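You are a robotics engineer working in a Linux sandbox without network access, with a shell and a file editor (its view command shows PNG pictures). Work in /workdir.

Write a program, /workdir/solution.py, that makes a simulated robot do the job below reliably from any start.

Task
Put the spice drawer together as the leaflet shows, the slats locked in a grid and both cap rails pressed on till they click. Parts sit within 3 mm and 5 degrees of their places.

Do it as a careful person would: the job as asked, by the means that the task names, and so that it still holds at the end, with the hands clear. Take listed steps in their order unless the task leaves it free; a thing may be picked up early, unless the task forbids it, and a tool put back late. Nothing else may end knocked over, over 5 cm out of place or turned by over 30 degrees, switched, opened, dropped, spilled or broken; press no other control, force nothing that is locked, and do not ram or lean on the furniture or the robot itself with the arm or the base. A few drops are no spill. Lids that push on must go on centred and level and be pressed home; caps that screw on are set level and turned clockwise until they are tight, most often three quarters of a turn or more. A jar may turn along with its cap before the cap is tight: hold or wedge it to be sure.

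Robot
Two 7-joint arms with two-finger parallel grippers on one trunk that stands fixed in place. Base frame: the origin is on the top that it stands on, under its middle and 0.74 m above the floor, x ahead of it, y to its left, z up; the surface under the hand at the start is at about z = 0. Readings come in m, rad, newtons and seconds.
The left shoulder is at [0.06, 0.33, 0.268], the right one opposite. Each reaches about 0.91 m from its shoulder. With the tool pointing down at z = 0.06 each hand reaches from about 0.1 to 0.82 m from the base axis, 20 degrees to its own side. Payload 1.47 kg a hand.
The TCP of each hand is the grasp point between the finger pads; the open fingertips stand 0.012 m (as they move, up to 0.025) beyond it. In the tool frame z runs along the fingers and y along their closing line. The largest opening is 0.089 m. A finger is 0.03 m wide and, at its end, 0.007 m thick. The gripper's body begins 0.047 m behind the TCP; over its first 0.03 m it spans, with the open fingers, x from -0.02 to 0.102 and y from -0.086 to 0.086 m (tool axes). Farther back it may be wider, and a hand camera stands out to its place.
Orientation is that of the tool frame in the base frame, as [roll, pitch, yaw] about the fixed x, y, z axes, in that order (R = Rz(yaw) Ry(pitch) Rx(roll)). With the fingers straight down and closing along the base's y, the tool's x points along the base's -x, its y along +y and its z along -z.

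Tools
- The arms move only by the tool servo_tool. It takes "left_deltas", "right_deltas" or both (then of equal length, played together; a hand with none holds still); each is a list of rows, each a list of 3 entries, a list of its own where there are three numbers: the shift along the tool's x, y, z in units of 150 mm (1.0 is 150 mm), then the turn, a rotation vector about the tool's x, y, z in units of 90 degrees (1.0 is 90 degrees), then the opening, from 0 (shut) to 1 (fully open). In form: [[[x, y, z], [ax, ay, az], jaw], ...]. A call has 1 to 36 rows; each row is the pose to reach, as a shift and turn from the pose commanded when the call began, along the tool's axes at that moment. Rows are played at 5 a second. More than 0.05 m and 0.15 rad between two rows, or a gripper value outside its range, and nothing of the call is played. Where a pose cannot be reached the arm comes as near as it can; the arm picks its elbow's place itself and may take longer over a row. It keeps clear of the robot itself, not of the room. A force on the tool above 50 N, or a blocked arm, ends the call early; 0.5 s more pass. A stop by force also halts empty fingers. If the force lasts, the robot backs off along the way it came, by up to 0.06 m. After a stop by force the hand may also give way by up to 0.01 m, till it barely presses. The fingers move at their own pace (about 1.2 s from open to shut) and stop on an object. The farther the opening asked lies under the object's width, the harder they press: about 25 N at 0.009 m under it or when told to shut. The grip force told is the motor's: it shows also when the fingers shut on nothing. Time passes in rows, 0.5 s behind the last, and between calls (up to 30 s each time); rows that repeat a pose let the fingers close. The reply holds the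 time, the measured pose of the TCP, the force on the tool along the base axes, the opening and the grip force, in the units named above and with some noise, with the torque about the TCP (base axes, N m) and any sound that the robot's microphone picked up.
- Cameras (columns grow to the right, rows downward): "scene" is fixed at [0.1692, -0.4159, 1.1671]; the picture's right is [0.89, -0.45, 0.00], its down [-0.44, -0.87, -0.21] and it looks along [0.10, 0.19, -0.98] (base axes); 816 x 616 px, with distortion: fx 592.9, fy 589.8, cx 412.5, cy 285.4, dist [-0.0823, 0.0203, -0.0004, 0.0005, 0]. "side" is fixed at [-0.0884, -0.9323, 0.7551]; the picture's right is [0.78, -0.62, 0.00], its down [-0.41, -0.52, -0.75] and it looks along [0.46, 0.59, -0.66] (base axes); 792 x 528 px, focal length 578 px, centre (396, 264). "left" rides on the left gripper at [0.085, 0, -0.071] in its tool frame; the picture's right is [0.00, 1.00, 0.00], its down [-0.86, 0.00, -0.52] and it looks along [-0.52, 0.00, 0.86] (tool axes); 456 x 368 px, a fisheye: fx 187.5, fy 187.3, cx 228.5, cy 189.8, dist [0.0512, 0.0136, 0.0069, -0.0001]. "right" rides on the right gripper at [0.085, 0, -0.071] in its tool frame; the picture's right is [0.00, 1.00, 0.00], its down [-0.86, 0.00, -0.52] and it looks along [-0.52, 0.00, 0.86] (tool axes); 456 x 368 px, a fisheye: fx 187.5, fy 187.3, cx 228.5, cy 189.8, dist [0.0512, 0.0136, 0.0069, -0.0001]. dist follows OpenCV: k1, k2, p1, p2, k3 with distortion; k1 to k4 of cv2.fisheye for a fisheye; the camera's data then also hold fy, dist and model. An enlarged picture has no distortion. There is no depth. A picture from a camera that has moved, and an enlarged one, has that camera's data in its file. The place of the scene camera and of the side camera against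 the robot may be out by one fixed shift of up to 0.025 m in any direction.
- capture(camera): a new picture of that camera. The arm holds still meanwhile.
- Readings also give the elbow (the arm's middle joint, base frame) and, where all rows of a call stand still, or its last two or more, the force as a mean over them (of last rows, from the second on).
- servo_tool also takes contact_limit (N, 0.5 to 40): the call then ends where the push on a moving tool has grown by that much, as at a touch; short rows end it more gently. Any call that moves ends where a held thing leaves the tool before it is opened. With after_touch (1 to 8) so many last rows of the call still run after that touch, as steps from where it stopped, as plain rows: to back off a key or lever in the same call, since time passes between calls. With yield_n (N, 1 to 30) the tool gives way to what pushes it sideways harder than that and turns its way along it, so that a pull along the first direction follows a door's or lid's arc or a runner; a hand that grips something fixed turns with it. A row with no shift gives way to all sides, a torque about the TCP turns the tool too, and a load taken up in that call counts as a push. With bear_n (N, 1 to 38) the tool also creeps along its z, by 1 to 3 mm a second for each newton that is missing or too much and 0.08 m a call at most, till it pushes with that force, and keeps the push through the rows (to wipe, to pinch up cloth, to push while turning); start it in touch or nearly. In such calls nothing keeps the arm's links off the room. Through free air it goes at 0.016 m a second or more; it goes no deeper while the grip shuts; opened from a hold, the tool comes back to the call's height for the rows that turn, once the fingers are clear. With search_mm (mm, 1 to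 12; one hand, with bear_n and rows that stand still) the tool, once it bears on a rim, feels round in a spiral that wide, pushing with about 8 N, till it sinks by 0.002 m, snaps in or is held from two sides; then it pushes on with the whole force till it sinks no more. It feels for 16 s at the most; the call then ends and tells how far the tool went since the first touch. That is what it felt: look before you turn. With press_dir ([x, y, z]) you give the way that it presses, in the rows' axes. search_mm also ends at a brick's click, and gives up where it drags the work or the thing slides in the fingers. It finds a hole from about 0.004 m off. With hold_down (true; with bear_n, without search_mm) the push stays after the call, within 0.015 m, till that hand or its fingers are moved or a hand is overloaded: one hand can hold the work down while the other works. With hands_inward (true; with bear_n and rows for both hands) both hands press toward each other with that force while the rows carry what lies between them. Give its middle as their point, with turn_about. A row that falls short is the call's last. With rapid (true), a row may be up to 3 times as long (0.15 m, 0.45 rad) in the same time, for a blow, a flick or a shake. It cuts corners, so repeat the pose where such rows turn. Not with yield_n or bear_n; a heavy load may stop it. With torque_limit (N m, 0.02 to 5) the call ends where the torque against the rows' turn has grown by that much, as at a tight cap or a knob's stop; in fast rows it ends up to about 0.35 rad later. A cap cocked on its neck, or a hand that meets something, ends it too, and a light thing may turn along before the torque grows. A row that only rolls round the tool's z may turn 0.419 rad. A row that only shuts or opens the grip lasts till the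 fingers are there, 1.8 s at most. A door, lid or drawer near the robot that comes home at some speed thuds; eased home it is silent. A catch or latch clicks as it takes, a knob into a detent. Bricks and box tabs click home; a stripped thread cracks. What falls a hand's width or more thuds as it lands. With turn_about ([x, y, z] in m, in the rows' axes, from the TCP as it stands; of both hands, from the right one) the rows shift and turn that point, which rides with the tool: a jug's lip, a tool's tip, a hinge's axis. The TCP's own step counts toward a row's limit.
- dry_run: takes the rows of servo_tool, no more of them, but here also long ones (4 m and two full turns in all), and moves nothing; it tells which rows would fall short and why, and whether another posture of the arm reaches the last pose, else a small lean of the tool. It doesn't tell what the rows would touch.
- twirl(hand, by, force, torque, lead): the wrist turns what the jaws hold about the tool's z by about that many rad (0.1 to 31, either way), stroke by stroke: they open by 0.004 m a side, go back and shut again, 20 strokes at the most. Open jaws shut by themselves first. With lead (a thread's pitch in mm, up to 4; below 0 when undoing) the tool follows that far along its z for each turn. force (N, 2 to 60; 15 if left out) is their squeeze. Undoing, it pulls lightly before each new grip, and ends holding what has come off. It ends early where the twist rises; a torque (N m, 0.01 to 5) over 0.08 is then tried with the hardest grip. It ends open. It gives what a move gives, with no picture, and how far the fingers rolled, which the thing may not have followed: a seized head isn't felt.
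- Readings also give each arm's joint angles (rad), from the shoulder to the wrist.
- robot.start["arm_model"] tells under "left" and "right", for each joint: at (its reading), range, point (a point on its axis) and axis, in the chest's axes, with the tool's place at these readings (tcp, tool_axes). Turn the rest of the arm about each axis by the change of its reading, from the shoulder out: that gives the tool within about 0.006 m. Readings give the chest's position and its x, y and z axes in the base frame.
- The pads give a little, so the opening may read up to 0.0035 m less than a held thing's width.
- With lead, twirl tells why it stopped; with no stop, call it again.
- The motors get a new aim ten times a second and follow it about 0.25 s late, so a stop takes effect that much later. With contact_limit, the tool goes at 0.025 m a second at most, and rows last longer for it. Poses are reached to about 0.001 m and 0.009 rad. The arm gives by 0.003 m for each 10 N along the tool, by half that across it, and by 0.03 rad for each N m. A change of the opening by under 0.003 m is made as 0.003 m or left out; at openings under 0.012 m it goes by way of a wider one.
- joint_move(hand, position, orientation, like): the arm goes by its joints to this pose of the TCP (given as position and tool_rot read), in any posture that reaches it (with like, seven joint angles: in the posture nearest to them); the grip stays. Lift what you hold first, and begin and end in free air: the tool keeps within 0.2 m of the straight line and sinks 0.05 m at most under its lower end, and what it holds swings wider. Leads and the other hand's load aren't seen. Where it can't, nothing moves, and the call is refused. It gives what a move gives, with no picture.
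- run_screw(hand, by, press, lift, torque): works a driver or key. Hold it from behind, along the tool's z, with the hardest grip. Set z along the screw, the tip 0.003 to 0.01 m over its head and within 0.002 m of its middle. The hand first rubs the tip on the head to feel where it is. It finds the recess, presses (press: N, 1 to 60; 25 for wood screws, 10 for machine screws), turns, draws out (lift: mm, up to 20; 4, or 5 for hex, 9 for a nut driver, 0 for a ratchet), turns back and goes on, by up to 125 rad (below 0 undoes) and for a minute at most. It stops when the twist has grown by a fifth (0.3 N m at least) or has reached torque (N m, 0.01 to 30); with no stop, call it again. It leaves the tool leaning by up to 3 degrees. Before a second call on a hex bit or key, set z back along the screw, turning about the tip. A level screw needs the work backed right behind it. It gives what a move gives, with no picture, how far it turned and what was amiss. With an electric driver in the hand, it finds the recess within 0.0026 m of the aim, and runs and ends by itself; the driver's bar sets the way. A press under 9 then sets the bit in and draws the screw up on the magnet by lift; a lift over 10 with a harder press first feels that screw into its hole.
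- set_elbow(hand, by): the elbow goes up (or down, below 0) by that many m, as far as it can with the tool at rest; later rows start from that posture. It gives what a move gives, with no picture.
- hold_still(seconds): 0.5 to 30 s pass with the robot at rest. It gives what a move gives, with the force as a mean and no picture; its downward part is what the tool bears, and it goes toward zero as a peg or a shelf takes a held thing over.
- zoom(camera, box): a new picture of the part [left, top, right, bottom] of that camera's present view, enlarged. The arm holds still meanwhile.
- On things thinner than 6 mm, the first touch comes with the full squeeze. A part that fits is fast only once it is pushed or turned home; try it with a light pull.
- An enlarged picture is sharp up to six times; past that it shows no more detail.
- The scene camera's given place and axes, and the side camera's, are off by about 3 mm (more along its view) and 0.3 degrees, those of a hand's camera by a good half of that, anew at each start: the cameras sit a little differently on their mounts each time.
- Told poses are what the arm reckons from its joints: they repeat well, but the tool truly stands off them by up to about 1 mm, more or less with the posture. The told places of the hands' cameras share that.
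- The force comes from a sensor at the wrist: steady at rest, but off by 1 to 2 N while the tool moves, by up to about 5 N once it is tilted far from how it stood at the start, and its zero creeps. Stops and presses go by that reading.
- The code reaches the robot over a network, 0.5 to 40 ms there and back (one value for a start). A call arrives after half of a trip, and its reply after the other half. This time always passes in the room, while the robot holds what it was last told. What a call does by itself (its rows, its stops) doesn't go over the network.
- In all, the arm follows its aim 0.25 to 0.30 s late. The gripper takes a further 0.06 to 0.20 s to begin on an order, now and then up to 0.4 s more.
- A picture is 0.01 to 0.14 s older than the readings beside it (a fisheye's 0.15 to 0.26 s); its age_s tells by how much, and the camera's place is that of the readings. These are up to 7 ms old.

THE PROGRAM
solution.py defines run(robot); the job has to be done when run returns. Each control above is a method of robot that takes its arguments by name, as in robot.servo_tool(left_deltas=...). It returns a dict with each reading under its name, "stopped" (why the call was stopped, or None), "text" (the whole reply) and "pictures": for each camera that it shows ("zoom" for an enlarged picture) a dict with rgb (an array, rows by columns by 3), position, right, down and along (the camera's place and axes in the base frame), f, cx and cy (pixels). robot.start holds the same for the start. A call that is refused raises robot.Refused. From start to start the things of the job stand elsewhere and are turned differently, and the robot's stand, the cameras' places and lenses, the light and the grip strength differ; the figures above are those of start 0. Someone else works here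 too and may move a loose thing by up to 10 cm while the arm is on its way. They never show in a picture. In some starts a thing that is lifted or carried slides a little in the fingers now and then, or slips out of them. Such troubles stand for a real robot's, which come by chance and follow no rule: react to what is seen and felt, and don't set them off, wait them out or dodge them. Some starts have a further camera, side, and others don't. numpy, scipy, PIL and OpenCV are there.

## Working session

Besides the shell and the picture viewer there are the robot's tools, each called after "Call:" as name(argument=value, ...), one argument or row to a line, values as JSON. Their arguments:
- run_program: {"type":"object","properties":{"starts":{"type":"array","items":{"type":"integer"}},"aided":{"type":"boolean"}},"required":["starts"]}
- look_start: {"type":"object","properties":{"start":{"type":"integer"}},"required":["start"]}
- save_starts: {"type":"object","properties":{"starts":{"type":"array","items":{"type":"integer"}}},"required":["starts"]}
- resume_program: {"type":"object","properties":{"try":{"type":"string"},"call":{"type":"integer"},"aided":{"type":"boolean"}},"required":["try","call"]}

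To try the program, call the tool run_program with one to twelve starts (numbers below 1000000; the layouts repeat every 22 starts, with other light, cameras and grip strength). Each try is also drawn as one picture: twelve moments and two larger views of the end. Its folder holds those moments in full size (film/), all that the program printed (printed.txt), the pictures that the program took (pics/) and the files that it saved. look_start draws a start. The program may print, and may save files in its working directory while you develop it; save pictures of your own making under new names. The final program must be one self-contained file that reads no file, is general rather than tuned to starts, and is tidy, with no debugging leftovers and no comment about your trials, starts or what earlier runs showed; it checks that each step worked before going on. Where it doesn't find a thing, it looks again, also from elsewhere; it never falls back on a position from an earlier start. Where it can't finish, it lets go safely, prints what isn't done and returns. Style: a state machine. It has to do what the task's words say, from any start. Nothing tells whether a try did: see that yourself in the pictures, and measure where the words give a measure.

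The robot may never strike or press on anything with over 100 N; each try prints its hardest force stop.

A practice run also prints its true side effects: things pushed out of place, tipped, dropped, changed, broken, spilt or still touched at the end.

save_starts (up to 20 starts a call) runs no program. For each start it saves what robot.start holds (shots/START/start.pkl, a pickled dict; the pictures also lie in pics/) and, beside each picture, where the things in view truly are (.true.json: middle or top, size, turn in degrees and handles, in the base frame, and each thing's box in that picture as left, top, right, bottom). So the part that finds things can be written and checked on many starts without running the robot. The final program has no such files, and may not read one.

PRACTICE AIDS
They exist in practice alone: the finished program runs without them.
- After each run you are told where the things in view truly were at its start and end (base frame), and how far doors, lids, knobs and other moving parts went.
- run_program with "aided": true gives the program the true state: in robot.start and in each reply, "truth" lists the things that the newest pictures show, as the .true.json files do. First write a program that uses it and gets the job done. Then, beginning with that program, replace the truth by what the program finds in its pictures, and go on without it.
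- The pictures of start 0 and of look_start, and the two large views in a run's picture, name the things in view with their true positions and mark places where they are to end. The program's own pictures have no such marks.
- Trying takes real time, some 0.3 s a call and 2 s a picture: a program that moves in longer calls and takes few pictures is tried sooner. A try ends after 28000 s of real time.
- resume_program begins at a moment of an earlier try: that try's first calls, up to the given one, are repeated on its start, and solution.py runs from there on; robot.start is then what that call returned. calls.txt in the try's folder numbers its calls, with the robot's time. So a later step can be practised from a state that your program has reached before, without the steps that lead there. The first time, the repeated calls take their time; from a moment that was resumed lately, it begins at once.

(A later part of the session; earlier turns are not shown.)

```bash
cd /workdir && cat src/e_arm.py src/f_grasps.py
```

```text
# ---------------------------------------------------------------- the arms

HAND_DOWN = np.diag([-1.0, 1.0, -1.0, 1.0])
WRIST_OFFSET = (0.076, 0.247)
NEAREST, FULL_STRETCH = 0.185, 0.638
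CLEARANCE = 0.028
GIVE, TWIST_GIVE = 0.3 * MM, 0.03


class Dropped(Exception):
    """The held part has left the fingers."""


class Blocked(Exception):
    """A move through free air has ended before its goal."""


def hand_pose(position, yaw):
    """The tool pointing down; at yaw 0 its camera is on the side of the base's -x."""
    return pose_of(position, (0, 0, yaw)) @ HAND_DOWN


def backed(pose, length):
    """A tool's pose drawn back along its fingers."""
    return pose @ pose_of((0, 0, -length))


def line(start, goal, step):
    count = int(np.ceil(max(distance(start, goal) / step, angle_between(start, goal) / 0.13, 1)))
    return [blend(start, goal, (k + 1) / count) for k in range(count)]


class Arm:
    """One arm: its last readings, the pose it was last sent to (aim), its load and its camera."""

    def __init__(self, robot, name):
        self.robot, self.name = robot, name
        self.shoulder = np.array(robot.start["arm_model"][name]["point"][0][:2])
        self.height = robot.start["chest position"][2]
        self.side = np.sign(self.shoulder[1])
        self.mount, self.held, self.hold, self.clicks = np.eye(4), None, None, 0
        self.read(robot.start)
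        self.aim, self.opening = self.pose, FULL_OPENING

    @property
    def hand(self):
        return Obstacle(self.pose, hand_boxes(self.width))

    @property
    def upper_arm(self):
        return Obstacle(pose_of((*self.shoulder, 0), (0, 0, self.bearing(self.pose[:3, 3]))), UPPER_ARM)

    @property
    def home(self):
        return hand_pose((0.28, self.shoulder[1] + 0.23 * self.side, 0.33), PI)

    def read(self, reply):
        self.pose = pose_of(reply[self.name + "_position"])
        self.pose[:3, :3] = Rotation.from_euler("xyz", reply[self.name + "_tool_rot"]).as_matrix()
        self.width = reply[self.name + "_grip_width"]
        self.load = np.concatenate([reply[self.name + "_contact_force"], reply[self.name + "_torque"]])
        self.stopped = reply.get("stopped") or ""
        heard = " ".join(text for text in reply.get("text", "").splitlines() if text.startswith("heard"))
        self.clicks += ("snap" in heard) - ("pop" in heard)
        if self.held:
            self.held.pose = self.pose @ self.hold
            if self.width < 3 * MM or "left the tool" in self.stopped:
                self.held, self.aim = None, self.pose if self.stopped else self.aim
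                raise Dropped

    def rows(self, path):
        steps = [step_between(self.aim, pose) for pose in path]
        return {self.name + "_deltas": [[(step[:3] / 0.15).tolist(), (step[3:] / (PI / 2)).tolist(),
                                         float(self.opening / FULL_OPENING)] for step in steps]}

    def play(self, path, **options):
        """Goes through the poses of a path; tells whether the tool got to its end."""
        for first in range(0, len(path), 36):
            piece, start = path[first:first + 36], self.aim
            try:
                reply = self.robot.servo_tool(**self.rows(piece), **options)
            except self.robot.Refused:
                return False
            self.aim = piece[-1]
            self.read(reply)
            if "on the row's line" in reply["text"]:
                self.aim = min(line(start, piece[-1], 0.2 * MM), key=lambda pose: distance(pose, self.pose))
                return False
            if (self.stopped or angle_between(self.pose, self.aim) > 0.06
                    or distance(self.pose, self.aim) > 0.008 + 0.0004 * np.linalg.norm(self.load[:3])):
                self.aim = self.pose
                return False
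        return True

    def go(self, path):
        if not self.play([self.drawn_in(pose) for pose in path + path[-1:] * 2]):
            raise Blocked

    def glide(self, goal, step=0.025):
        self.go(line(self.aim, goal, step))

    def feel(self, goal, force):
        """Goes slowly towards a goal; tells whether it met something on the way."""
        return not self.play(line(self.aim, goal, 0.004) + [goal] * 2, contact_limit=force)

    def grip(self, opening):
        self.opening = opening
        self.play([self.aim])
        self.play([self.aim] * 3)

    def take(self, thing, hold):
        self.held, self.hold = thing, hold
        thing.pose = self.pose @ hold

    def let_go(self, opening):
        self.held = None
        self.grip(opening)

    def eased(self, load):
        """The aim, shifted level and turned about the upright as far as a load bends the arm."""
        shift = GIVE * np.where(np.abs(load[:2]) > 1, np.clip(load[:2], -6, 6), 0)
        return self.shifted(shift, TWIST_GIVE * load[5] * (abs(load[5]) > 0.08))

    def steered(self, goal, points):
        """The aim, corrected so that points that ride with the tool come to stand over their goals."""
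        miss = (apply(goal, points) - apply(self.pose, points)).mean(axis=0)
        return self.shifted(0.7 * miss[:2], 0.5 * (self.pose[:3, :3] @ turn_between(self.pose, goal))[2])

    def shifted(self, shift, twist):
        return pose_of(self.aim[:3, 3] + (*shift, 0), (0, 0, twist)) @ pose_of(-self.aim[:3, 3]) @ self.aim

    def bearing(self, position):
        offset = position[:2] - self.shoulder
        return np.arctan2(offset[1], offset[0])

    def split(self, pose):
        """A pose as the wrist's turn (0 to 2 pi, with its stops at both ends), yaw and lean."""
        _, _, z, w = Rotation.from_matrix((pose @ HAND_DOWN)[:3, :3]).as_quat()
        bearing = self.bearing(pose[:3, 3])
        wrist = (2 * np.arctan2(z, w) - bearing) % (2 * PI)
        return wrist, bearing + wrist, turn_between(hand_pose((0, 0, 0), bearing + wrist), pose)

    def slack(self, pose):
        """How much farther the arm could stretch at a pose."""
        x, y, z = apply(inverse(pose), (*self.shoulder, self.height))
        return FULL_STRETCH - np.hypot(np.hypot(x, y) - WRIST_OFFSET[0], z + WRIST_OFFSET[1])

    def drawn_in(self, pose):
        """A pose, shifted towards the shoulder as far as the arm's length asks."""
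        for _ in range(3):
            pose = pose_of((*unit(pose[:2, 3] - self.shoulder) * min(self.slack(pose), 0), 0)) @ pose
        return pose

    def may_reach(self, pose, wrist_margin=0.3):
        """Whether a pose is within the arm's and the wrist's range, and off the other shoulder."""
        tool, camera, wrist = apply(pose, [(0, 0, 0), (0.11, 0, -0.1), (0, 0, -0.2)])[:, :2]
        other = self.shoulder * (1, -1)
        return (np.linalg.norm(wrist - self.shoulder) > NEAREST and self.slack(pose) > 0.005
                and np.linalg.norm(tool - other) > 0.2 and np.linalg.norm(camera - other) > 0.148
                and abs(self.split(pose)[0] - PI) < PI - wrist_margin)

    def kept_in_reach(self, pose):
        """The nearest pose that is in reach, and well away from both shoulders."""
        for shoulder in (self.shoulder, self.shoulder * (1, -1)):
            offset = pose[:2, 3] - shoulder
            pose = pose_of((*unit(offset) * max(NEAREST + 0.05 - np.linalg.norm(offset), 0), 0)) @ pose
        return self.drawn_in(pose)

    def sweep(self, start, goal, step=0.033):
        """A path that swings round the shoulder and turns the way the wrist allows."""
        first, last = (np.array([np.linalg.norm(pose[:2, 3] - self.shoulder), self.bearing(pose[:3, 3]),
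                                 pose[2, 3], self.split(pose)[1], *self.split(pose)[2]])
                       for pose in (start, goal))
        change = last - first
        length = np.linalg.norm(change[:3] * (1, max(first[0], last[0]), 1))
        count = int(np.ceil(max(length / step, (abs(change[3]) + np.linalg.norm(change[4:])) / 0.13, 1)))
        return [hand_pose((*(self.shoulder + radius * np.array([np.cos(bearing), np.sin(bearing)])), z), yaw)
                @ pose_of(turn=lean)
                for radius, bearing, z, yaw, *lean in np.linspace(first, last, count + 1)[1:]]

    def gaps(self, path, solid):
        """How far, up to the clearance that is wanted, the hand and its load keep off a solid."""
        load = [(np.eye(4), hand_boxes(max(self.opening, self.width)))]
        load += [(self.hold, self.held.shape.boxes)] if self.held else []
        return np.array([min(CLEARANCE, Solid(*[(pose @ at, boxes) for at, boxes in load]).gap(solid))
                         for pose in path])

    def can_reach(self, poses):
        """Whether the arm can go through these poses in turn, by a dry run."""
        path = [step for start, goal in zip([self.aim] + poses, poses)
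                for step in self.sweep(start, goal)[::-6][::-1]]
        try:
            return "every row is in reach" in self.robot.dry_run(**self.rows(path[-36:]))["text"]
        except self.robot.Refused:
            return False

    def straighten(self):
        """Brings the elbow back over the line from the shoulder to the tool."""
        bearing, wrist = self.bearing(self.aim[:3, 3]), self.split(self.aim)[0]
        like = np.array([-self.side * bearing, -0.4, 0, 2.2, 0, 1.2, self.side * (wrist - PI)])
        try:
            self.read(self.robot.joint_move(
                hand=self.name, position=self.aim[:3, 3].tolist(), like=like.tolist(),
                orientation=Rotation.from_matrix(self.aim[:3, :3]).as_euler("xyz").tolist()))
        except self.robot.Refused:
            return
        if self.stopped:
            self.aim = self.pose

    def look(self, points, margin=0.012):
        """An enlarged picture that holds the points, as far as the camera sees them."""
        local = apply(inverse(self.pose @ CAMERA), points)
        off_axis = np.arctan2(np.linalg.norm(local[:, :2], axis=1), local[:, 2])
        lens = self.robot.start["pictures"][self.name]
        radius = off_axis * np.polyval([*lens["dist"][::-1], 1], np.minimum(off_axis, 1.2) ** 2)
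        pixels = (lens["cx"], lens["cy"]) + lens["f"] * radius[:, None] * unit(local[:, :2])
        size = np.array(lens["rgb"].shape[1::-1])
        pixels = np.clip(pixels, (0.14 * size[0], 0), (0.86 * size[0], 0.8 * size[1]))
        pad = lens["f"] * margin / np.linalg.norm(local, axis=1).min()
        low, high = pixels.min(axis=0) - pad, pixels.max(axis=0) + pad
        half = np.clip((high - low) / 2, 38, size / 2)
        middle = np.clip((low + high) / 2, half, size - half)
        window = np.concatenate([middle - half, middle + half]).astype(int)
        return View(self.robot.zoom(camera=self.name, box=window.tolist())["pictures"]["zoom"], self)


# ---------------------------------------------------------------- grasps

class Grasp(NamedTuple):
    """The tool's pose in a part's axes. quarter counts right angles round the part's length from
    the grasp that comes from its top; along is the distance from its middle."""
    pose: np.ndarray
    width: float
    opening: float
    quarter: int
    along: float
    cost: float

    def clears(self, pose, solid):
        """Whether the hand keeps off a solid, open and shut, when the part is at this pose."""
        tool = pose @ self.pose
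        return (Solid((backed(tool, 2 * MM), hand_boxes(self.opening))).gap(solid) > 2 * MM
                and Solid((tool, hand_boxes(self.width))).gap(solid) > 0.7 * MM)


@cache
def grasps_of(shape, quarter):
    """The grasps of a shape from one side, the best first."""
    turn, solid, grasps = pose_of(turn=(quarter * PI / 2, 0, 0)), Solid((np.eye(4), shape.boxes)), []
    for handle in shape.handles:
        low, high = np.sort(apply(inverse(turn), handle), axis=0)
        width, reach = high[1] - low[1], (high[0] - 4 * MM) * (high[0] > 0.02)
        bites = [bite * MM for bite in (26, 19, 14, 11.5, 8, 4.7) if bite * MM < high[2] - low[2] + 0.008]
        for yaw, along, (shallow, bite) in itertools.product(
                (0, PI), np.arange(-(reach // 0.005), reach // 0.005 + 1) * 0.005, enumerate(bites[:5])):
            position = along, (low[1] + high[1]) / 2, high[2] - bite + tip_reach(width)
            pose = turn @ hand_pose(position, yaw)
            if Solid((pose, hand_boxes(width + 4 * MM))).gap(solid) < 1.5 * MM:
                continue
            off = abs(abs(along) - shape.aside) / 2 if quarter else abs(along * np.cos(yaw) + shape.lead)
            grasps += [Grasp(pose, width, min(width + spare * MM, FULL_OPENING), quarter, along,
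                             off / 0.02 + 0.6 * shallow + 0.5 * narrow)
                       for narrow, spare in enumerate((24, 12, 6)) if width + 6 * MM < FULL_OPENING]
    return sorted(grasps, key=lambda grasp: grasp.cost)
```

```bash
cd /workdir && sed -n 1,420p src/g_job.py
```

```text
# ---------------------------------------------------------------- the job

class Step(NamedTuple):
    """A step of the leaflet. seat is the part's place in the frame's axes, x away from the robot;
    entrance is how high over that place the part first meets what takes it."""
    name: str
    shape: Shape
    seat: np.ndarray
    entrance: float


def step_of(name, shape, place, yaw, meets):
    return Step(name, shape, pose_of(np.array(place) * MM, (0, 0, yaw)), (meets - place[2]) * MM)


STEPS = ([step_of("the back panel", BACK, (PANEL_AT, 0, FLOOR_TOP), PI / 2, WALL_TOP),
          step_of("the front", FRONT, (-PANEL_AT, 0, FLOOR_TOP), -PI / 2, WALL_TOP)]
         + [step_of(f"the {side} short slat", SHORT, (0, y, FLOOR_TOP), 0, PANEL_TOP)
            for side, y in zip(("right", "middle", "left"), SHORT_AT)]
         + [step_of(f"the {side} long slat", LONG, (x, 0, FLOOR_TOP), PI / 2, WALL_TOP)
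            for side, x in zip(("far", "near"), LONG_AT)]
         + [step_of(f"the {side} cap rail", RAIL, (0, y, RAIL_FOOT), 0, WALL_TOP)
            for side, y in (("right", -WALL_AT), ("left", WALL_AT))])
KIT = [LEAFLET, FRONT, BACK, LONG, LONG, RAIL, RAIL, SHORT, SHORT, SHORT, BATTEN, BATTEN]

HOVER = 0.03
STAND_OFF = 0.06
OFF_MIDDLE = 0.051
NUDGES = ((0, 0), (0.8, 0), (0, 1.3), (0, -1.3), (1.5, 0), (-0.9, 0), (0.8, 2), (0.8, -2))
VISITS = 12
SEATED = np.array([0.004, 0.003])
MEETING = np.array([0.34, 0.0, 0.27])
HANDS_APART = 0.012


class State(Enum):
    SURVEY = auto()
    CALIBRATE = auto()
    IDENTIFY = auto()
    CHOOSE = auto()
    LOCATE = auto()
    SEARCH = auto()
    DISLODGE = auto()
    PICK = auto()
    RESTAGE = auto()
    HAND_OVER = auto()
    ALIGN = auto()
    INSERT = auto()
    PRESS = auto()
    VERIFY = auto()
    RECOVER = auto()
    INSPECT = auto()
    FINISH = auto()


def core_corners(thing):
    return apply(thing.pose, list(itertools.product(*thing.shape.core.T)))


def ends_of(shape):
    """The two ends of a part's foot, in its axes."""
    return np.array([(x, 0, 0) for x in shape.core[:, 0]])


def flips_of(shape):
    """The turns that leave a part as it was."""
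    return [np.eye(4)] + [pose_of(turn=(0, 0, PI))] * (not shape.sided)


class Bench:
    """What is known of the things on the table, and the moves and looks among them."""

    def __init__(self, robot):
        self.arms = [Arm(robot, name) for name in ("left", "right")]
        self.frame, self.fixtures, self.parts, self.fitted = None, [], [], {}

    def things(self, *left_out):
        return [thing for thing in [self.frame] + self.fixtures + self.parts
                if thing and thing not in left_out]

    def room(self, left_out, *limbs):
        """The solid that hands and their loads keep off: the things, the table, the arms' feet."""
        return solid_of([*self.things(left_out), *limbs], (np.eye(4), TABLE),
                        *[(pose_of((*arm.shoulder, 0)), PILLAR) for arm in self.arms])

    def partner(self, arm):
        return self.arms[arm is self.arms[0]]

    def nearest_arms(self, position):
        return sorted(self.arms, key=lambda arm: np.linalg.norm(position[:2] - arm.shoulder))

    def move(self, arm, goal):
        """Up, across at the least height that is clear, and down to the goal; the way across
        bows outwards where it would pass near the other arm."""
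        partner, height = self.partner(arm), max(arm.aim[2, 3], goal[2, 3])
        start = raised(arm.aim, height - arm.aim[2, 3])
        across = [start] + arm.sweep(start, raised(goal, height - goal[2, 3]))
        bowed = [pose_of((min(0.07, 0.005 * len(across)) * np.sin(share), 0, 0)) @ pose
                 for share, pose in zip(np.linspace(0, PI, len(across)), across)]
        across = max(across, bowed, key=lambda path: arm.gaps(path, solid_of([partner.upper_arm])).mean())
        room, best = self.room(arm.held, partner.hand), None
        for rise in np.arange(0, 0.25, 0.02):
            path = [raised(pose, rise) for pose in across]
            gap = arm.gaps(map(arm.drawn_in, path), room).min()
            if best is None or gap > best[0] + MM:
                best = gap, line(arm.aim, path[0], 0.02) + path + path[-1:] + line(path[-1], goal, 0.025)
            if gap == CLEARANCE:
                break
        arm.go(best[1])

    def park(self, arm):
        if distance(arm.aim, arm.home) > 0.01:
            self.move(arm, arm.home)
            arm.straighten()

    def views_from(self, arm, poses, points):
        self.park(self.partner(arm))
        views = []
        for pose in poses:
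            try:
                self.move(arm, arm.kept_in_reach(pose))
            except Blocked:
                if np.linalg.norm(arm.load[:3]) > 10 or "force" in arm.stopped:
                    raise
            views.append(arm.look(points))
        return views

    def ring(self, arm, middle, height, radius, count=4):
        """Views of the surroundings of a point from all sides."""
        wrists = np.linspace(0.25, 1.75, count)[::1 if arm.split(arm.aim)[0] < PI else -1] * PI
        poses = [hand_pose((*middle[:2], height + 0.03 * (k % 2)), arm.bearing(middle) + wrist)
                 for k, wrist in enumerate(wrists)]
        points = [(middle[0] + radius * np.cos(turn), middle[1] + radius * np.sin(turn), 0.05)
                  for turn in np.arange(8) * PI / 4]
        return self.views_from(arm, poses, points)

    def tour(self, height=0.33):
        """Views of the whole table: each hand goes over its half in a zigzag."""
        views = []
        for arm in sorted(self.arms, key=lambda arm: distance(arm.aim, arm.home)):
            self.park(arm)
        for arm in self.arms:
            outer, middle = WORKSPACE[int(arm.side > 0), 1] - 0.12 * arm.side, WORKSPACE[:, 1].mean()
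            for k, y in enumerate(np.linspace(outer, middle, 7)):
                pose = hand_pose((0.27 + 0.18 * (k % 2), y, height), arm.side * PI / 2)
                points = [(x, y + side * arm.side, 0.03) for x in (0.12, 0.58) for side in (-0.24, 0.2)]
                views += self.views_from(arm, [pose], points)
        return views

    def place_frame(self, pose):
        """Sets the frame on the table, facing the robot; the fitted parts go with it."""
        self.frame.pose = pose_of((*pose[:2, 3], 0), (0, 0, heading(pose) + PI * (pose[0, 0] < 0)))
        for part, place in self.fitted.items():
            part.pose = self.frame.pose @ place

    def refit_frame(self, views):
        """Measures the frame anew; tells whether the views show it near its last place."""
        for spread in (spread_of((1.5, 1.5, 0.02), (1e-4, 1e-4, 0.006)),
                       spread_of((8, 8, 0.02), (1e-4, 1e-4, 0.04))):
            fit = Fit(self.frame, views, self.things(self.frame), spread)
            if fit.support > 0.45:
                self.place_frame(fit.pose)
                return True
        return False

    def add(self, things):
        """Takes in things that were found; a part that stands just over the table is in a rack."""
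        for thing in things:
            (self.parts if thing.shape in (*RACKS, RAIL) else self.fixtures).append(thing)
            if thing.shape in RACKS and thing.pose[2, 2] > 0.99 and abs(thing.pose[2, 3] - 0.005) < 0.0025:
                self.fixtures.append(Thing(RACKS[thing.shape], thing.pose))

    def missing(self):
        shapes = list(KIT)
        for thing in self.things():
            if thing.shape in shapes:
                shapes.remove(thing.shape)
        return shapes


class Job(Bench):
    """The state machine: each state is a method that returns the next state."""

    def __init__(self, robot):
        super().__init__(robot)
        self.steps, self.views, self.visits = list(STEPS), [], Counter()
        self.arm = self.part = self.grasp = self.flip = None
        self.source, self.spoilt, self.caught, self.misses, self.away = [], [], 0, 0, 1

    def run(self):
        state = State.SURVEY
        while state is not State.FINISH:
            self.visits[state] += 1
            if self.visits[state] > VISITS:
                break
            try:
                state = getattr(self, state.name.lower())()
            except Dropped:
                state = State.SEARCH
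            except Blocked:
                state = State.RECOVER
        self.finish()

    @property
    def step(self):
        return self.steps[0]

    @property
    def clicked(self):
        """Whether more clicks have been heard than the rails fitted so far account for."""
        return sum(arm.clicks for arm in self.arms) > sum(part.shape is RAIL for part in self.fitted)

    def target(self, flip):
        """Where the step's part belongs; a short slat follows the panels' play in their grooves."""
        seat = self.step.seat
        if self.step.shape is SHORT:
            back, front = (place[1, 3] for place in list(self.fitted.values())[:2])
            seat = (pose_of((0, (back + front) / 2, 0)) @ seat
                    @ pose_of(turn=(0, 0, (back - front) / (2 * PANEL_AT * MM))))
        return self.frame.pose @ seat @ flip

    # ---- finding the kit

    def survey(self):
        self.views = self.tour(0.33 + 0.03 * (self.visits[State.SURVEY] - 1))
        if self.frame:
            return State.IDENTIFY
        for self.frame in find([FRAME], self.views, []):
            return State.CALIBRATE
        return State.SURVEY if self.visits[State.SURVEY] < 3 else State.FINISH

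    def calibrate(self):
        views = [view for arm in self.arms[::-1] for view in self.ring(arm, self.frame.middle, 0.22, 0.18)]
        calibrate(self.frame, views, self.things(self.frame))
        self.place_frame(self.frame.pose)
        return State.IDENTIFY

    def identify(self):
        shapes = [shape for shape in self.missing() if shape is not BATTEN]
        self.add(find(shapes, self.views, self.things(), np.eye(4) if self.visits[State.SURVEY] > 2 else None))
        self.add(find([BATTEN] * self.missing().count(BATTEN), self.views, self.things()))
        complete = all(shape in (LEAFLET, BATTEN) for shape in self.missing())
        return State.CHOOSE if complete or self.visits[State.SURVEY] > 2 else State.SURVEY

    # ---- taking a part

    def choose(self):
        if not self.steps:
            return State.INSPECT
        self.visits.clear()
        self.spoilt, self.caught = [], 0
        self.part = None
        return self.take_next()

    def spares(self):
        """The other loose parts that would do for this step, the nearest to its seat first."""
        return sorted((part for part in self.parts
                       if part.shape is self.step.shape and part is not self.part and part not in self.fitted),
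                      key=lambda part: distance(part.pose, self.frame.pose @ self.step.seat))

    def take_next(self):
        self.part = next(iter(self.spares()), None)
        self.source = [self.part.pose] if self.part else []
        return State.LOCATE if self.part else State.SEARCH

    def seat_flip(self, arm, grasp):
        """The way round in which this grasp can bring the part to its seat, if there is one."""
        if grasp.quarter or abs(grasp.along) > OFF_MIDDLE:
            return None
        room, wrist = self.room(self.part), arm.split(self.part.pose @ grasp.pose)[0]
        flips = [flip for flip in flips_of(self.part.shape) if arm.may_reach(self.target(flip) @ grasp.pose)
                 and grasp.clears(self.target(flip), room)]
        return min(flips, key=lambda flip: abs(arm.split(self.target(flip) @ grasp.pose)[0] - wrist),
                   default=None)

    def options(self, pose):
        """The arms and grasps that may take the part at a pose, the best first."""
        shape, room, options = self.part.shape, self.room(self.part), []
        for quarter in range(4):
            steep = (pose @ pose_of(turn=(quarter * PI / 2, 0, 0)))[2, 2]
            for grasp in grasps_of(shape, quarter) if steep > 0.5 else ():
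                detour = 2 if quarter else 4 * (abs(grasp.along) > OFF_MIDDLE)
                cost = grasp.cost + 6 * (1 - steep) + detour + 0.3 * ((pose @ grasp.pose)[0, 0] < 0)
                wrist = apply(pose @ grasp.pose, (0, 0, -WRIST_OFFSET[1]))
                options += [(cost + 3 * rank, arm, grasp) for rank, arm in enumerate(self.nearest_arms(wrist))]
        for margin, (_, arm, grasp) in itertools.product((0.3, 0.13), sorted(options, key=lambda o: o[0])):
            tool = pose @ grasp.pose
            if (arm.may_reach(tool, margin) and grasp.clears(pose, room)
                    and all(distance(tool, old) > 0.015 for old in self.spoilt)):
                yield arm, grasp

    def plan(self):
        """Chooses the arm and the grasp for the part as it lies; tells whether there are any."""
        for arm, grasp in itertools.islice(self.options(self.part.pose), 40):
            tool, flip = self.part.pose @ grasp.pose, self.seat_flip(arm, grasp)
            seat = [] if flip is None else [raised(self.target(flip) @ grasp.pose, height)
                                            for height in (self.step.entrance + HOVER, 0)]
            self.park(self.partner(arm))
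            if arm.can_reach([backed(tool, STAND_OFF), tool] + seat):
                self.arm, self.grasp, self.flip = arm, grasp, flip
                return True
        return False

    def pushes(self):
        """The ways to push the part lengthwise: whether it can then be gripped, the arm, the shut
        fingers' first pose beside one of the part's ends, and their shift."""
        part, room, whole = self.part, self.room(self.part), self.room(None)
        snug, hand = min(Solid(part.placed).gap(room), 0) - 2 * MM, hand_boxes(0)
        for length, side in itertools.product((0.035, 0.05, 0.065, 0.08), (-1, 1)):
            way = -side * unit(part.pose[:3, 0] * (1, 1, 0))
            shifts = [pose_of(share * length * way) for share in (0.3, 0.6, 1)]
            if any(Solid((shift @ part.pose, part.shape.boxes)).gap(room) < snug for shift in shifts):
                continue
            gripped = any(self.options(shifts[-1] @ part.pose))
            for lean, share, aside, yaw in itertools.product((0, 0.25, 0.45), (0.5, 0.2, 0.8), (0, 0.011, -0.011),
                                                             (PI / 2, -PI / 2)):
                spot = apply(part.pose, part.shape.core.mean(axis=0) * (0, 1, 2 * share)
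                             + (side * part.shape.high[0], 0, 0))
                spot[2] = max(spot[2] - 0.008, 0.0045 + 0.007 * lean)
                tips = (pose_of(spot, (0, 0, np.arctan2(way[1], way[0])))
                        @ pose_of((-0.02 - 0.02 * lean, aside, 0), (0, lean, 0)) @ hand_pose((0, 0, tip_reach(0)), yaw))
                shift = pose_of((length + 0.012) * way)
                if (Solid((tips, hand), (raised(tips, 0.03), hand)).gap(whole) > 1.5 * MM
                        and Solid((shifts[1] @ tips, hand), (shift @ tips, hand)).gap(room) > 1.5 * MM):
                    yield from ((gripped, arm, tips, shift) for arm in self.nearest_arms(spot) if arm.may_reach(tips))

    def dislodge(self):
        """Gets at a part that cannot be gripped: by a push, else by taking its like first."""
        pushes = sorted(self.pushes(), key=lambda push: not push[0])
        if self.spares() and not any(push[0] for push in pushes) and self.visits[State.DISLODGE] % 3:
            return self.take_next()
        for _, arm, tips, shift in pushes[:30]:
            self.park(self.partner(arm))
            if arm.can_reach([raised(tips, 0.04), tips, shift @ tips]):
                arm.grip(0)
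                self.move(arm, raised(tips, 0.04))
                if not arm.feel(tips, 4):
                    arm.feel(shift @ tips, 9)
                arm.glide(blend(arm.aim, tips, 0.2))
                arm.glide(raised(arm.aim, 0.08), 0.012)
                return State.SEARCH
        self.spoilt = []
        return State.SEARCH if self.visits[State.DISLODGE] < 4 else State.FINISH

    def locate(self):
        if not self.plan():
            return State.DISLODGE if self.visits[State.SEARCH] else State.SEARCH
        arm, part, expected = self.arm, self.part, self.part.pose
        arm.opening = self.grasp.opening
        self.move(arm, backed(part.pose @ self.grasp.pose, STAND_OFF))
        fit = Fit(part, [arm.look(core_corners(part))], self.things(part),
                  self.spread_as_it_lies(part))
        if not fit.good:
            return State.SEARCH
        part.pose = fit.pose
        moved = np.linalg.norm(apply(expected, ends_of(part.shape)) - apply(part.pose, ends_of(part.shape)), axis=1)
        return State.PICK if moved.max() < 0.004 else State.LOCATE

    def spread_as_it_lies(self, part):
        """The doubt in a resting part's pose: it is mostly level, along the table."""
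        upright = np.abs(part.pose[2, :3])
        roll = 0.03 * (self.visits[State.SEARCH] > 0)
        return spread_of(2.5 - 1.8 * upright, 0.003 + 0.012 * upright + (roll, 0, 0))

    def search(self):
        lost, shape, self.misses = self.part, self.step.shape, self.misses + 1
        if lost in self.parts:
            self.parts.remove(lost)
        for arm in self.arms:
            arm.let_go(min(arm.width + 0.014, FULL_OPENING))
            arm.glide(raised(arm.aim, max(0, 0.24 - arm.aim[2, 3])))
            arm.opening = FULL_OPENING
        if lost and self.misses % 3:
            views = self.ring(self.nearest_arms(lost.middle)[0], lost.middle, 0.22 + 0.03 * (self.misses % 3), 0.22, 7)
        else:
            views = self.tour()
        self.refit_frame(views)
        seat = self.target(np.eye(4))
        for self.part in find([shape], views, self.things(), lost.pose if lost else seat, [seat] + self.source):
            self.parts, self.misses = self.parts + [self.part], 0
            return State.VERIFY if self.misfit(self.part, self.step.seat).max() < 0.005 else State.LOCATE
        return State.SEARCH if self.misses < 6 else State.FINISH

    def close_on(self, arm, grasp):
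        """Goes in from the stand-off and shuts the fingers; tells whether they hold the part."""
        part, goal = self.part, self.part.pose @ grasp.pose
        arm.glide(backed(goal, 0.032), 0.015)
        if arm.feel(goal, 5):
            if distance(arm.pose, goal) > 0.003:
                return False
            arm.glide(backed(arm.aim, 1.2 * MM))
        rest = arm.load
        arm.grip(0)
        if abs(arm.width - grasp.width) > 0.003:
            arm.grip(grasp.opening)
            return False
        off = step_between(goal, arm.pose) * (1, 0, 1, 0, 1, 0)
        arm.take(part, inverse(grasp.pose @ pose_of(off[:3], off[3:])))
        arm.glide(arm.eased(arm.load - rest))
        return True

    def pick(self):
        arm, grasp = self.arm, self.grasp
        if not self.close_on(arm, grasp):
            self.spoilt += [self.part.pose @ grasp.pose] * (self.visits[State.PICK] > 1)
            arm.glide(backed(arm.aim, STAND_OFF), 0.015)
            return State.SEARCH
        rest = arm.load
        arm.glide(raised(arm.aim, 0.03), 0.008)
        self.note(0, arm.load - rest)
        return self.after_grasp()

    def after_grasp(self):
        if self.grasp.quarter:
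            return State.HAND_OVER
        return State.RESTAGE if self.flip is None else State.ALIGN

    def free_place(self):
```

```bash
cd /workdir && sed -n 420,900p src/g_job.py
```

```text
    def free_place(self):
        """The tool's nearest pose that sets the held part on the table with the most room round it."""
        arm, others, best = self.arm, solid_of(self.things(self.part)), (-np.inf, self.arm.aim)
        shape, upright = self.part.shape, hand_pose((*arm.aim[:2, 3], 0), arm.split(arm.aim)[1])
        depth = apply(upright @ arm.hold, shape.corners)[:, 2].min()
        for shift in sorted(itertools.product(np.arange(-0.4, 0.41, 0.01), repeat=2), key=np.linalg.norm):
            tool = pose_of((*shift, -depth)) @ upright
            if (best[0] < 0.032 and within_reach(apply(tool @ arm.hold, ends_of(shape)), 0.06).all()
                    and arm.may_reach(tool) and distance(tool, arm.kept_in_reach(tool)) < MM):
                best = max(best, (Solid((tool @ arm.hold, shape.boxes)).gap(others), tool), key=lambda b: b[0])
        return raised(best[1], 0.025 if best[0] > 0.005 else 0.12)

    def put_down(self):
        arm = self.arm
        with suppress(Blocked):
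            self.move(arm, self.free_place())
        arm.feel(raised(arm.aim, -0.3), 4)
        arm.let_go(min(self.grasp.width + 0.012, FULL_OPENING))
        arm.glide(raised(arm.aim, STAND_OFF), 0.015)

    def restage(self):
        self.put_down()
        return State.LOCATE

    def meetings(self):
        """The ways to pass the held part on, a right angle nearer to its top: each is the pose of
        the hand that gives, the other hand's grasp and the way round to the seat."""
        giver, taker = self.arm, self.partner(self.arm)
        grasps = [grasp for quarter in ((0,) if self.grasp.quarter % 2 else (1, 3))
                  for grasp in grasps_of(self.part.shape, quarter)]
        for grasp, yaw in itertools.product(sorted(grasps, key=lambda grasp: grasp.cost), (PI, 0)):
            offered = pose_of(turn=(-giver.side * PI / 4, 0, 0)) @ hand_pose((0, 0, 0), yaw)
            taken = offered @ giver.hold @ grasp.pose
            hands = [Solid((pose, hand_boxes(width)), (pose, finger_boxes(width + 0.024)))
                     for pose, width in ((offered, giver.width), (taken, grasp.width))]
            if taken[2, 2] < -0.5 and hands[0].gap(hands[1]) > HANDS_APART:
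                flip = self.seat_flip(taker, grasp)
                if grasp.quarter or flip is not None:
                    yield pose_of(MEETING - taken[:3, 3] / 2) @ offered, grasp, flip

    def hand_over(self):
        giver, taker, part = self.arm, self.partner(self.arm), self.part
        self.park(taker)
        for offered, grasp, flip in itertools.islice(self.meetings(), 12):
            if giver.can_reach([offered]):
                self.move(giver, offered)
                tool = part.pose @ grasp.pose
                if taker.can_reach([backed(tool, STAND_OFF), tool]):
                    break
        else:
            return State.RESTAGE
        taker.opening = grasp.opening
        self.move(taker, backed(tool, STAND_OFF))
        fit = Fit(part, [taker.look(core_corners(part))], [giver.hand], spread_of(3, 0.02))
        if fit.good:
            giver.take(part, inverse(giver.pose) @ fit.pose)
        if not self.close_on(taker, grasp):
            taker.glide(backed(taker.aim, STAND_OFF), 0.015)
            return State.HAND_OVER
        self.arm, self.grasp, self.flip = taker, grasp, flip
        giver.let_go(min(giver.width + 0.024, FULL_OPENING))
        giver.glide(backed(giver.aim, STAND_OFF), 0.012)
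        self.park(giver)
        self.move(taker, hand_pose(taker.aim[:3, 3], taker.split(taker.aim)[1]))
        taker.straighten()
        return self.after_grasp()

    # ---- fitting it

    def hover(self, inwards=0.0):
        """The tool's pose that holds the part over its seat, or drawn in by a share from there."""
        target = self.target(self.flip)
        shift = inwards * (self.frame.pose - target)[:2, 3]
        return pose_of((*shift, self.step.entrance + HOVER)) @ target @ inverse(self.arm.hold)

    def measure_hold(self, view):
        """Finds how the part sits in the fingers: as it was taken, else tipped, else slid along."""
        arm, part = self.arm, self.part
        doubts = (((0.7 + self.caught, 0.7, 4), 0.015), ((1.5, 1.5, 8), 0.08), ((10, 1, 3), 0.015))
        for stage, (shift, tip) in enumerate(doubts):
            fit = Fit(part, [view], self.things(part), spread_of(shift, (0.004, tip, 0.004)),
                      pivot=inverse(arm.hold)[:3, 3])
            if fit.support > 0.55 and (fit.good or stage < 2):
                arm.take(part, inverse(arm.pose) @ fit.pose)
                if fit.good or stage == self.caught == 0:
                    return

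    def align(self):
        arm, part, hover = self.arm, self.part, self.hover(0.2)
        self.move(arm, hover)
        edge = apply(arm.pose, [(x, 0, 0) for x in (0.02, 0.12)])
        views = [arm.look(edge), arm.look(core_corners(self.frame))]
        if not self.refit_frame(views):
            views = self.ring(arm, self.frame.middle, 0.3, 0.24)
            for frame in find([FRAME], views, self.things(self.frame, *self.fitted)):
                self.place_frame(frame.pose)
            return State.ALIGN
        self.measure_hold(views[0])
        near = distance(hover, self.hover(0.2)) < 0.01 and angle_between(hover, self.hover()) < 0.04
        return State.INSERT if near or self.visits[State.ALIGN] % 3 == 0 else State.ALIGN

    def note(self, *anything):
        pass

    def lower(self):
        """Lowers the part towards its seat, steering it through the air and then giving way to
        the grooves. Tells how high over the seat it came to rest, and the load that stopped it."""
        arm, part, entrance = self.arm, self.part, self.step.entrance
        along, across = NUDGES[self.caught % len(NUDGES)]
        goal = self.target(self.flip) @ pose_of((self.away * along * MM, across * MM, 0)) @ inverse(arm.hold)
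        ends, stalls = apply(arm.hold, ends_of(part.shape)), 0
        arm.glide(raised(goal, entrance + HOVER), 0.01)
        rest, load, height = arm.load, np.zeros(6), entrance + HOVER
        while height > -0.008 and stalls < 3:
            aside = np.linalg.norm(load[:2]) > 2.5
            drop = 0.002 if aside else 0.007 if height > entrance - 0.012 else 0.01
            aim = arm.steered(goal, ends) if height > entrance + 0.002 else arm.eased(load)
            met = arm.feel(raised(aim, -drop), 8 + 3 * stalls)
            load, height = arm.load - rest, arm.pose[2, 3] - goal[2, 3]
            self.note(height, load, met, (apply(arm.pose, ends) - apply(goal, ends))[:, :2].ravel() * 1000)
            borne = met or load[2] > 3 or abs(load[3:] @ part.pose[:3, 1]) > 0.25
            if borne and not 0.005 < height < entrance - 0.0045:
                break
            stalls += met or load[2] > 8
        return height, load

    def insert(self):
        arm, part = self.arm, self.part
        height, load = self.lower()
        if height > min(0.012, self.step.entrance - 0.0045):
            tipping = load[3:] @ part.pose[:3, 1]
            self.caught += 1
            self.away = np.sign(tipping) if abs(tipping) > 0.1 else self.away
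            return State.ALIGN
        arm.glide(raised(arm.eased(load), GIVE * max(0, load[2])))
        arm.let_go(self.grasp.width + 0.014)
        arm.glide(backed(arm.aim, 0.04), 0.012)
        part.pose = self.target(self.flip)
        return State.PRESS if part.shape is RAIL else State.VERIFY

    def press(self):
        arm, part = self.arm, self.part
        top, force = part.shape.core.mean(axis=0), 34 if part.shape is RAIL else 12
        top[2] = part.shape.core[1, 2] + tip_reach(0)
        yaw = arm.split(arm.aim)[1]
        arm.grip(0)
        for along in (0, 0.07, -0.07) if part.shape is RAIL else (0,):
            touch = hand_pose(apply(part.pose, top + (along, 0, 0)), yaw)
            self.move(arm, raised(touch, 0.025))
            rest = arm.load
            arm.glide(raised(touch, 0.01))
            arm.feel(raised(arm.aim, -0.04), 5)
            for _ in range(10):
                if self.clicked or arm.load[2] - rest[2] > force:
                    break
                deeper = raised(arm.eased(arm.load - rest), -0.002)
                arm.play([deeper] * 3)
                self.note(arm.pose[2, 3] - touch[2, 3], arm.load - rest, arm.clicks)
            arm.glide(raised(arm.pose, 0.02), 0.01)
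            if self.clicked:
                break
        return State.VERIFY

    def misfit(self, part, seat):
        """How far a part's ends are from their places: along the table, and in height."""
        ends = ends_of(part.shape) + (0, 0, 0.02)
        miss = min((apply(part.pose, ends) - apply(self.frame.pose @ seat @ flip, ends)
                    for flip in flips_of(part.shape)), key=np.linalg.norm)
        return np.array([np.linalg.norm(miss[:, :2], axis=1).max(), np.abs(miss[:, 2]).max()])

    def measure(self, part, views):
        """Measures a part in or near its seat; tells whether the views show it."""
        fit = Fit(part, views, self.things(part), spread_of((1.5, 1.2, 3), (0.01, 0.015, 0.006)))
        if fit.support > 0.5:
            part.pose = fit.pose
        return fit.support > 0.5

    def verify(self):
        arm, part = self.arm, self.part
        arm.opening = FULL_OPENING
        above = hand_pose((*part.middle[:2], 0.21), arm.split(arm.aim)[1])
        views = self.views_from(arm, [above @ pose_of((0, aside, 0)) for aside in (-0.07, 0.07)],
                                core_corners(part))
        if part.shape is not RAIL:
            self.refit_frame(views)
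        if not self.measure(part, views) and not self.clicked:
            return State.SEARCH
        aside, high = self.misfit(part, self.step.seat) > SEATED
        self.note(0, self.misfit(part, self.step.seat) * 1000)
        if not self.clicked:
            if (high or part.shape is RAIL) and not aside and self.visits[State.PRESS] < 2:
                return State.PRESS
            if aside or high:
                return State.LOCATE
        self.fitted[part] = inverse(self.frame.pose) @ part.pose
        self.steps.pop(0)
        arm.straighten()
        return State.CHOOSE

    def recover(self):
        for arm in self.arms:
            if distance(arm.aim, arm.home) > 0.01:
                arm.play(line(arm.aim, raised(arm.aim, np.clip(0.3 - arm.aim[2, 3], 0, 0.04)), 0.01))
                arm.straighten()
        if not self.steps:
            return State.FINISH
        if self.part is None:
            return State.SURVEY
        if not (self.arm and self.arm.held):
            return State.SEARCH
        return self.after_grasp() if self.visits[State.RECOVER] % 3 else State.RESTAGE

    def inspect(self):
        views = self.ring(self.arm, self.frame.middle, 0.24, 0.18)
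        for step, part in zip(STEPS, self.fitted):
            if self.measure(part, views) and (self.misfit(part, step.seat) > SEATED + MM).any():
                self.steps.append(step)
            self.note(0, self.misfit(part, step.seat) * 1000)
        return State.FINISH

    def finish(self):
        for arm in self.arms:
            with suppress(Blocked, Dropped):
                if arm.held:
                    self.put_down()
        for arm in self.arms:
            with suppress(Blocked):
                self.park(arm)
        print("Not done: " + ", ".join(step.name for step in self.steps) if self.steps
              else "The drawer is assembled.")


def run(robot):
    Job(robot).run()
```

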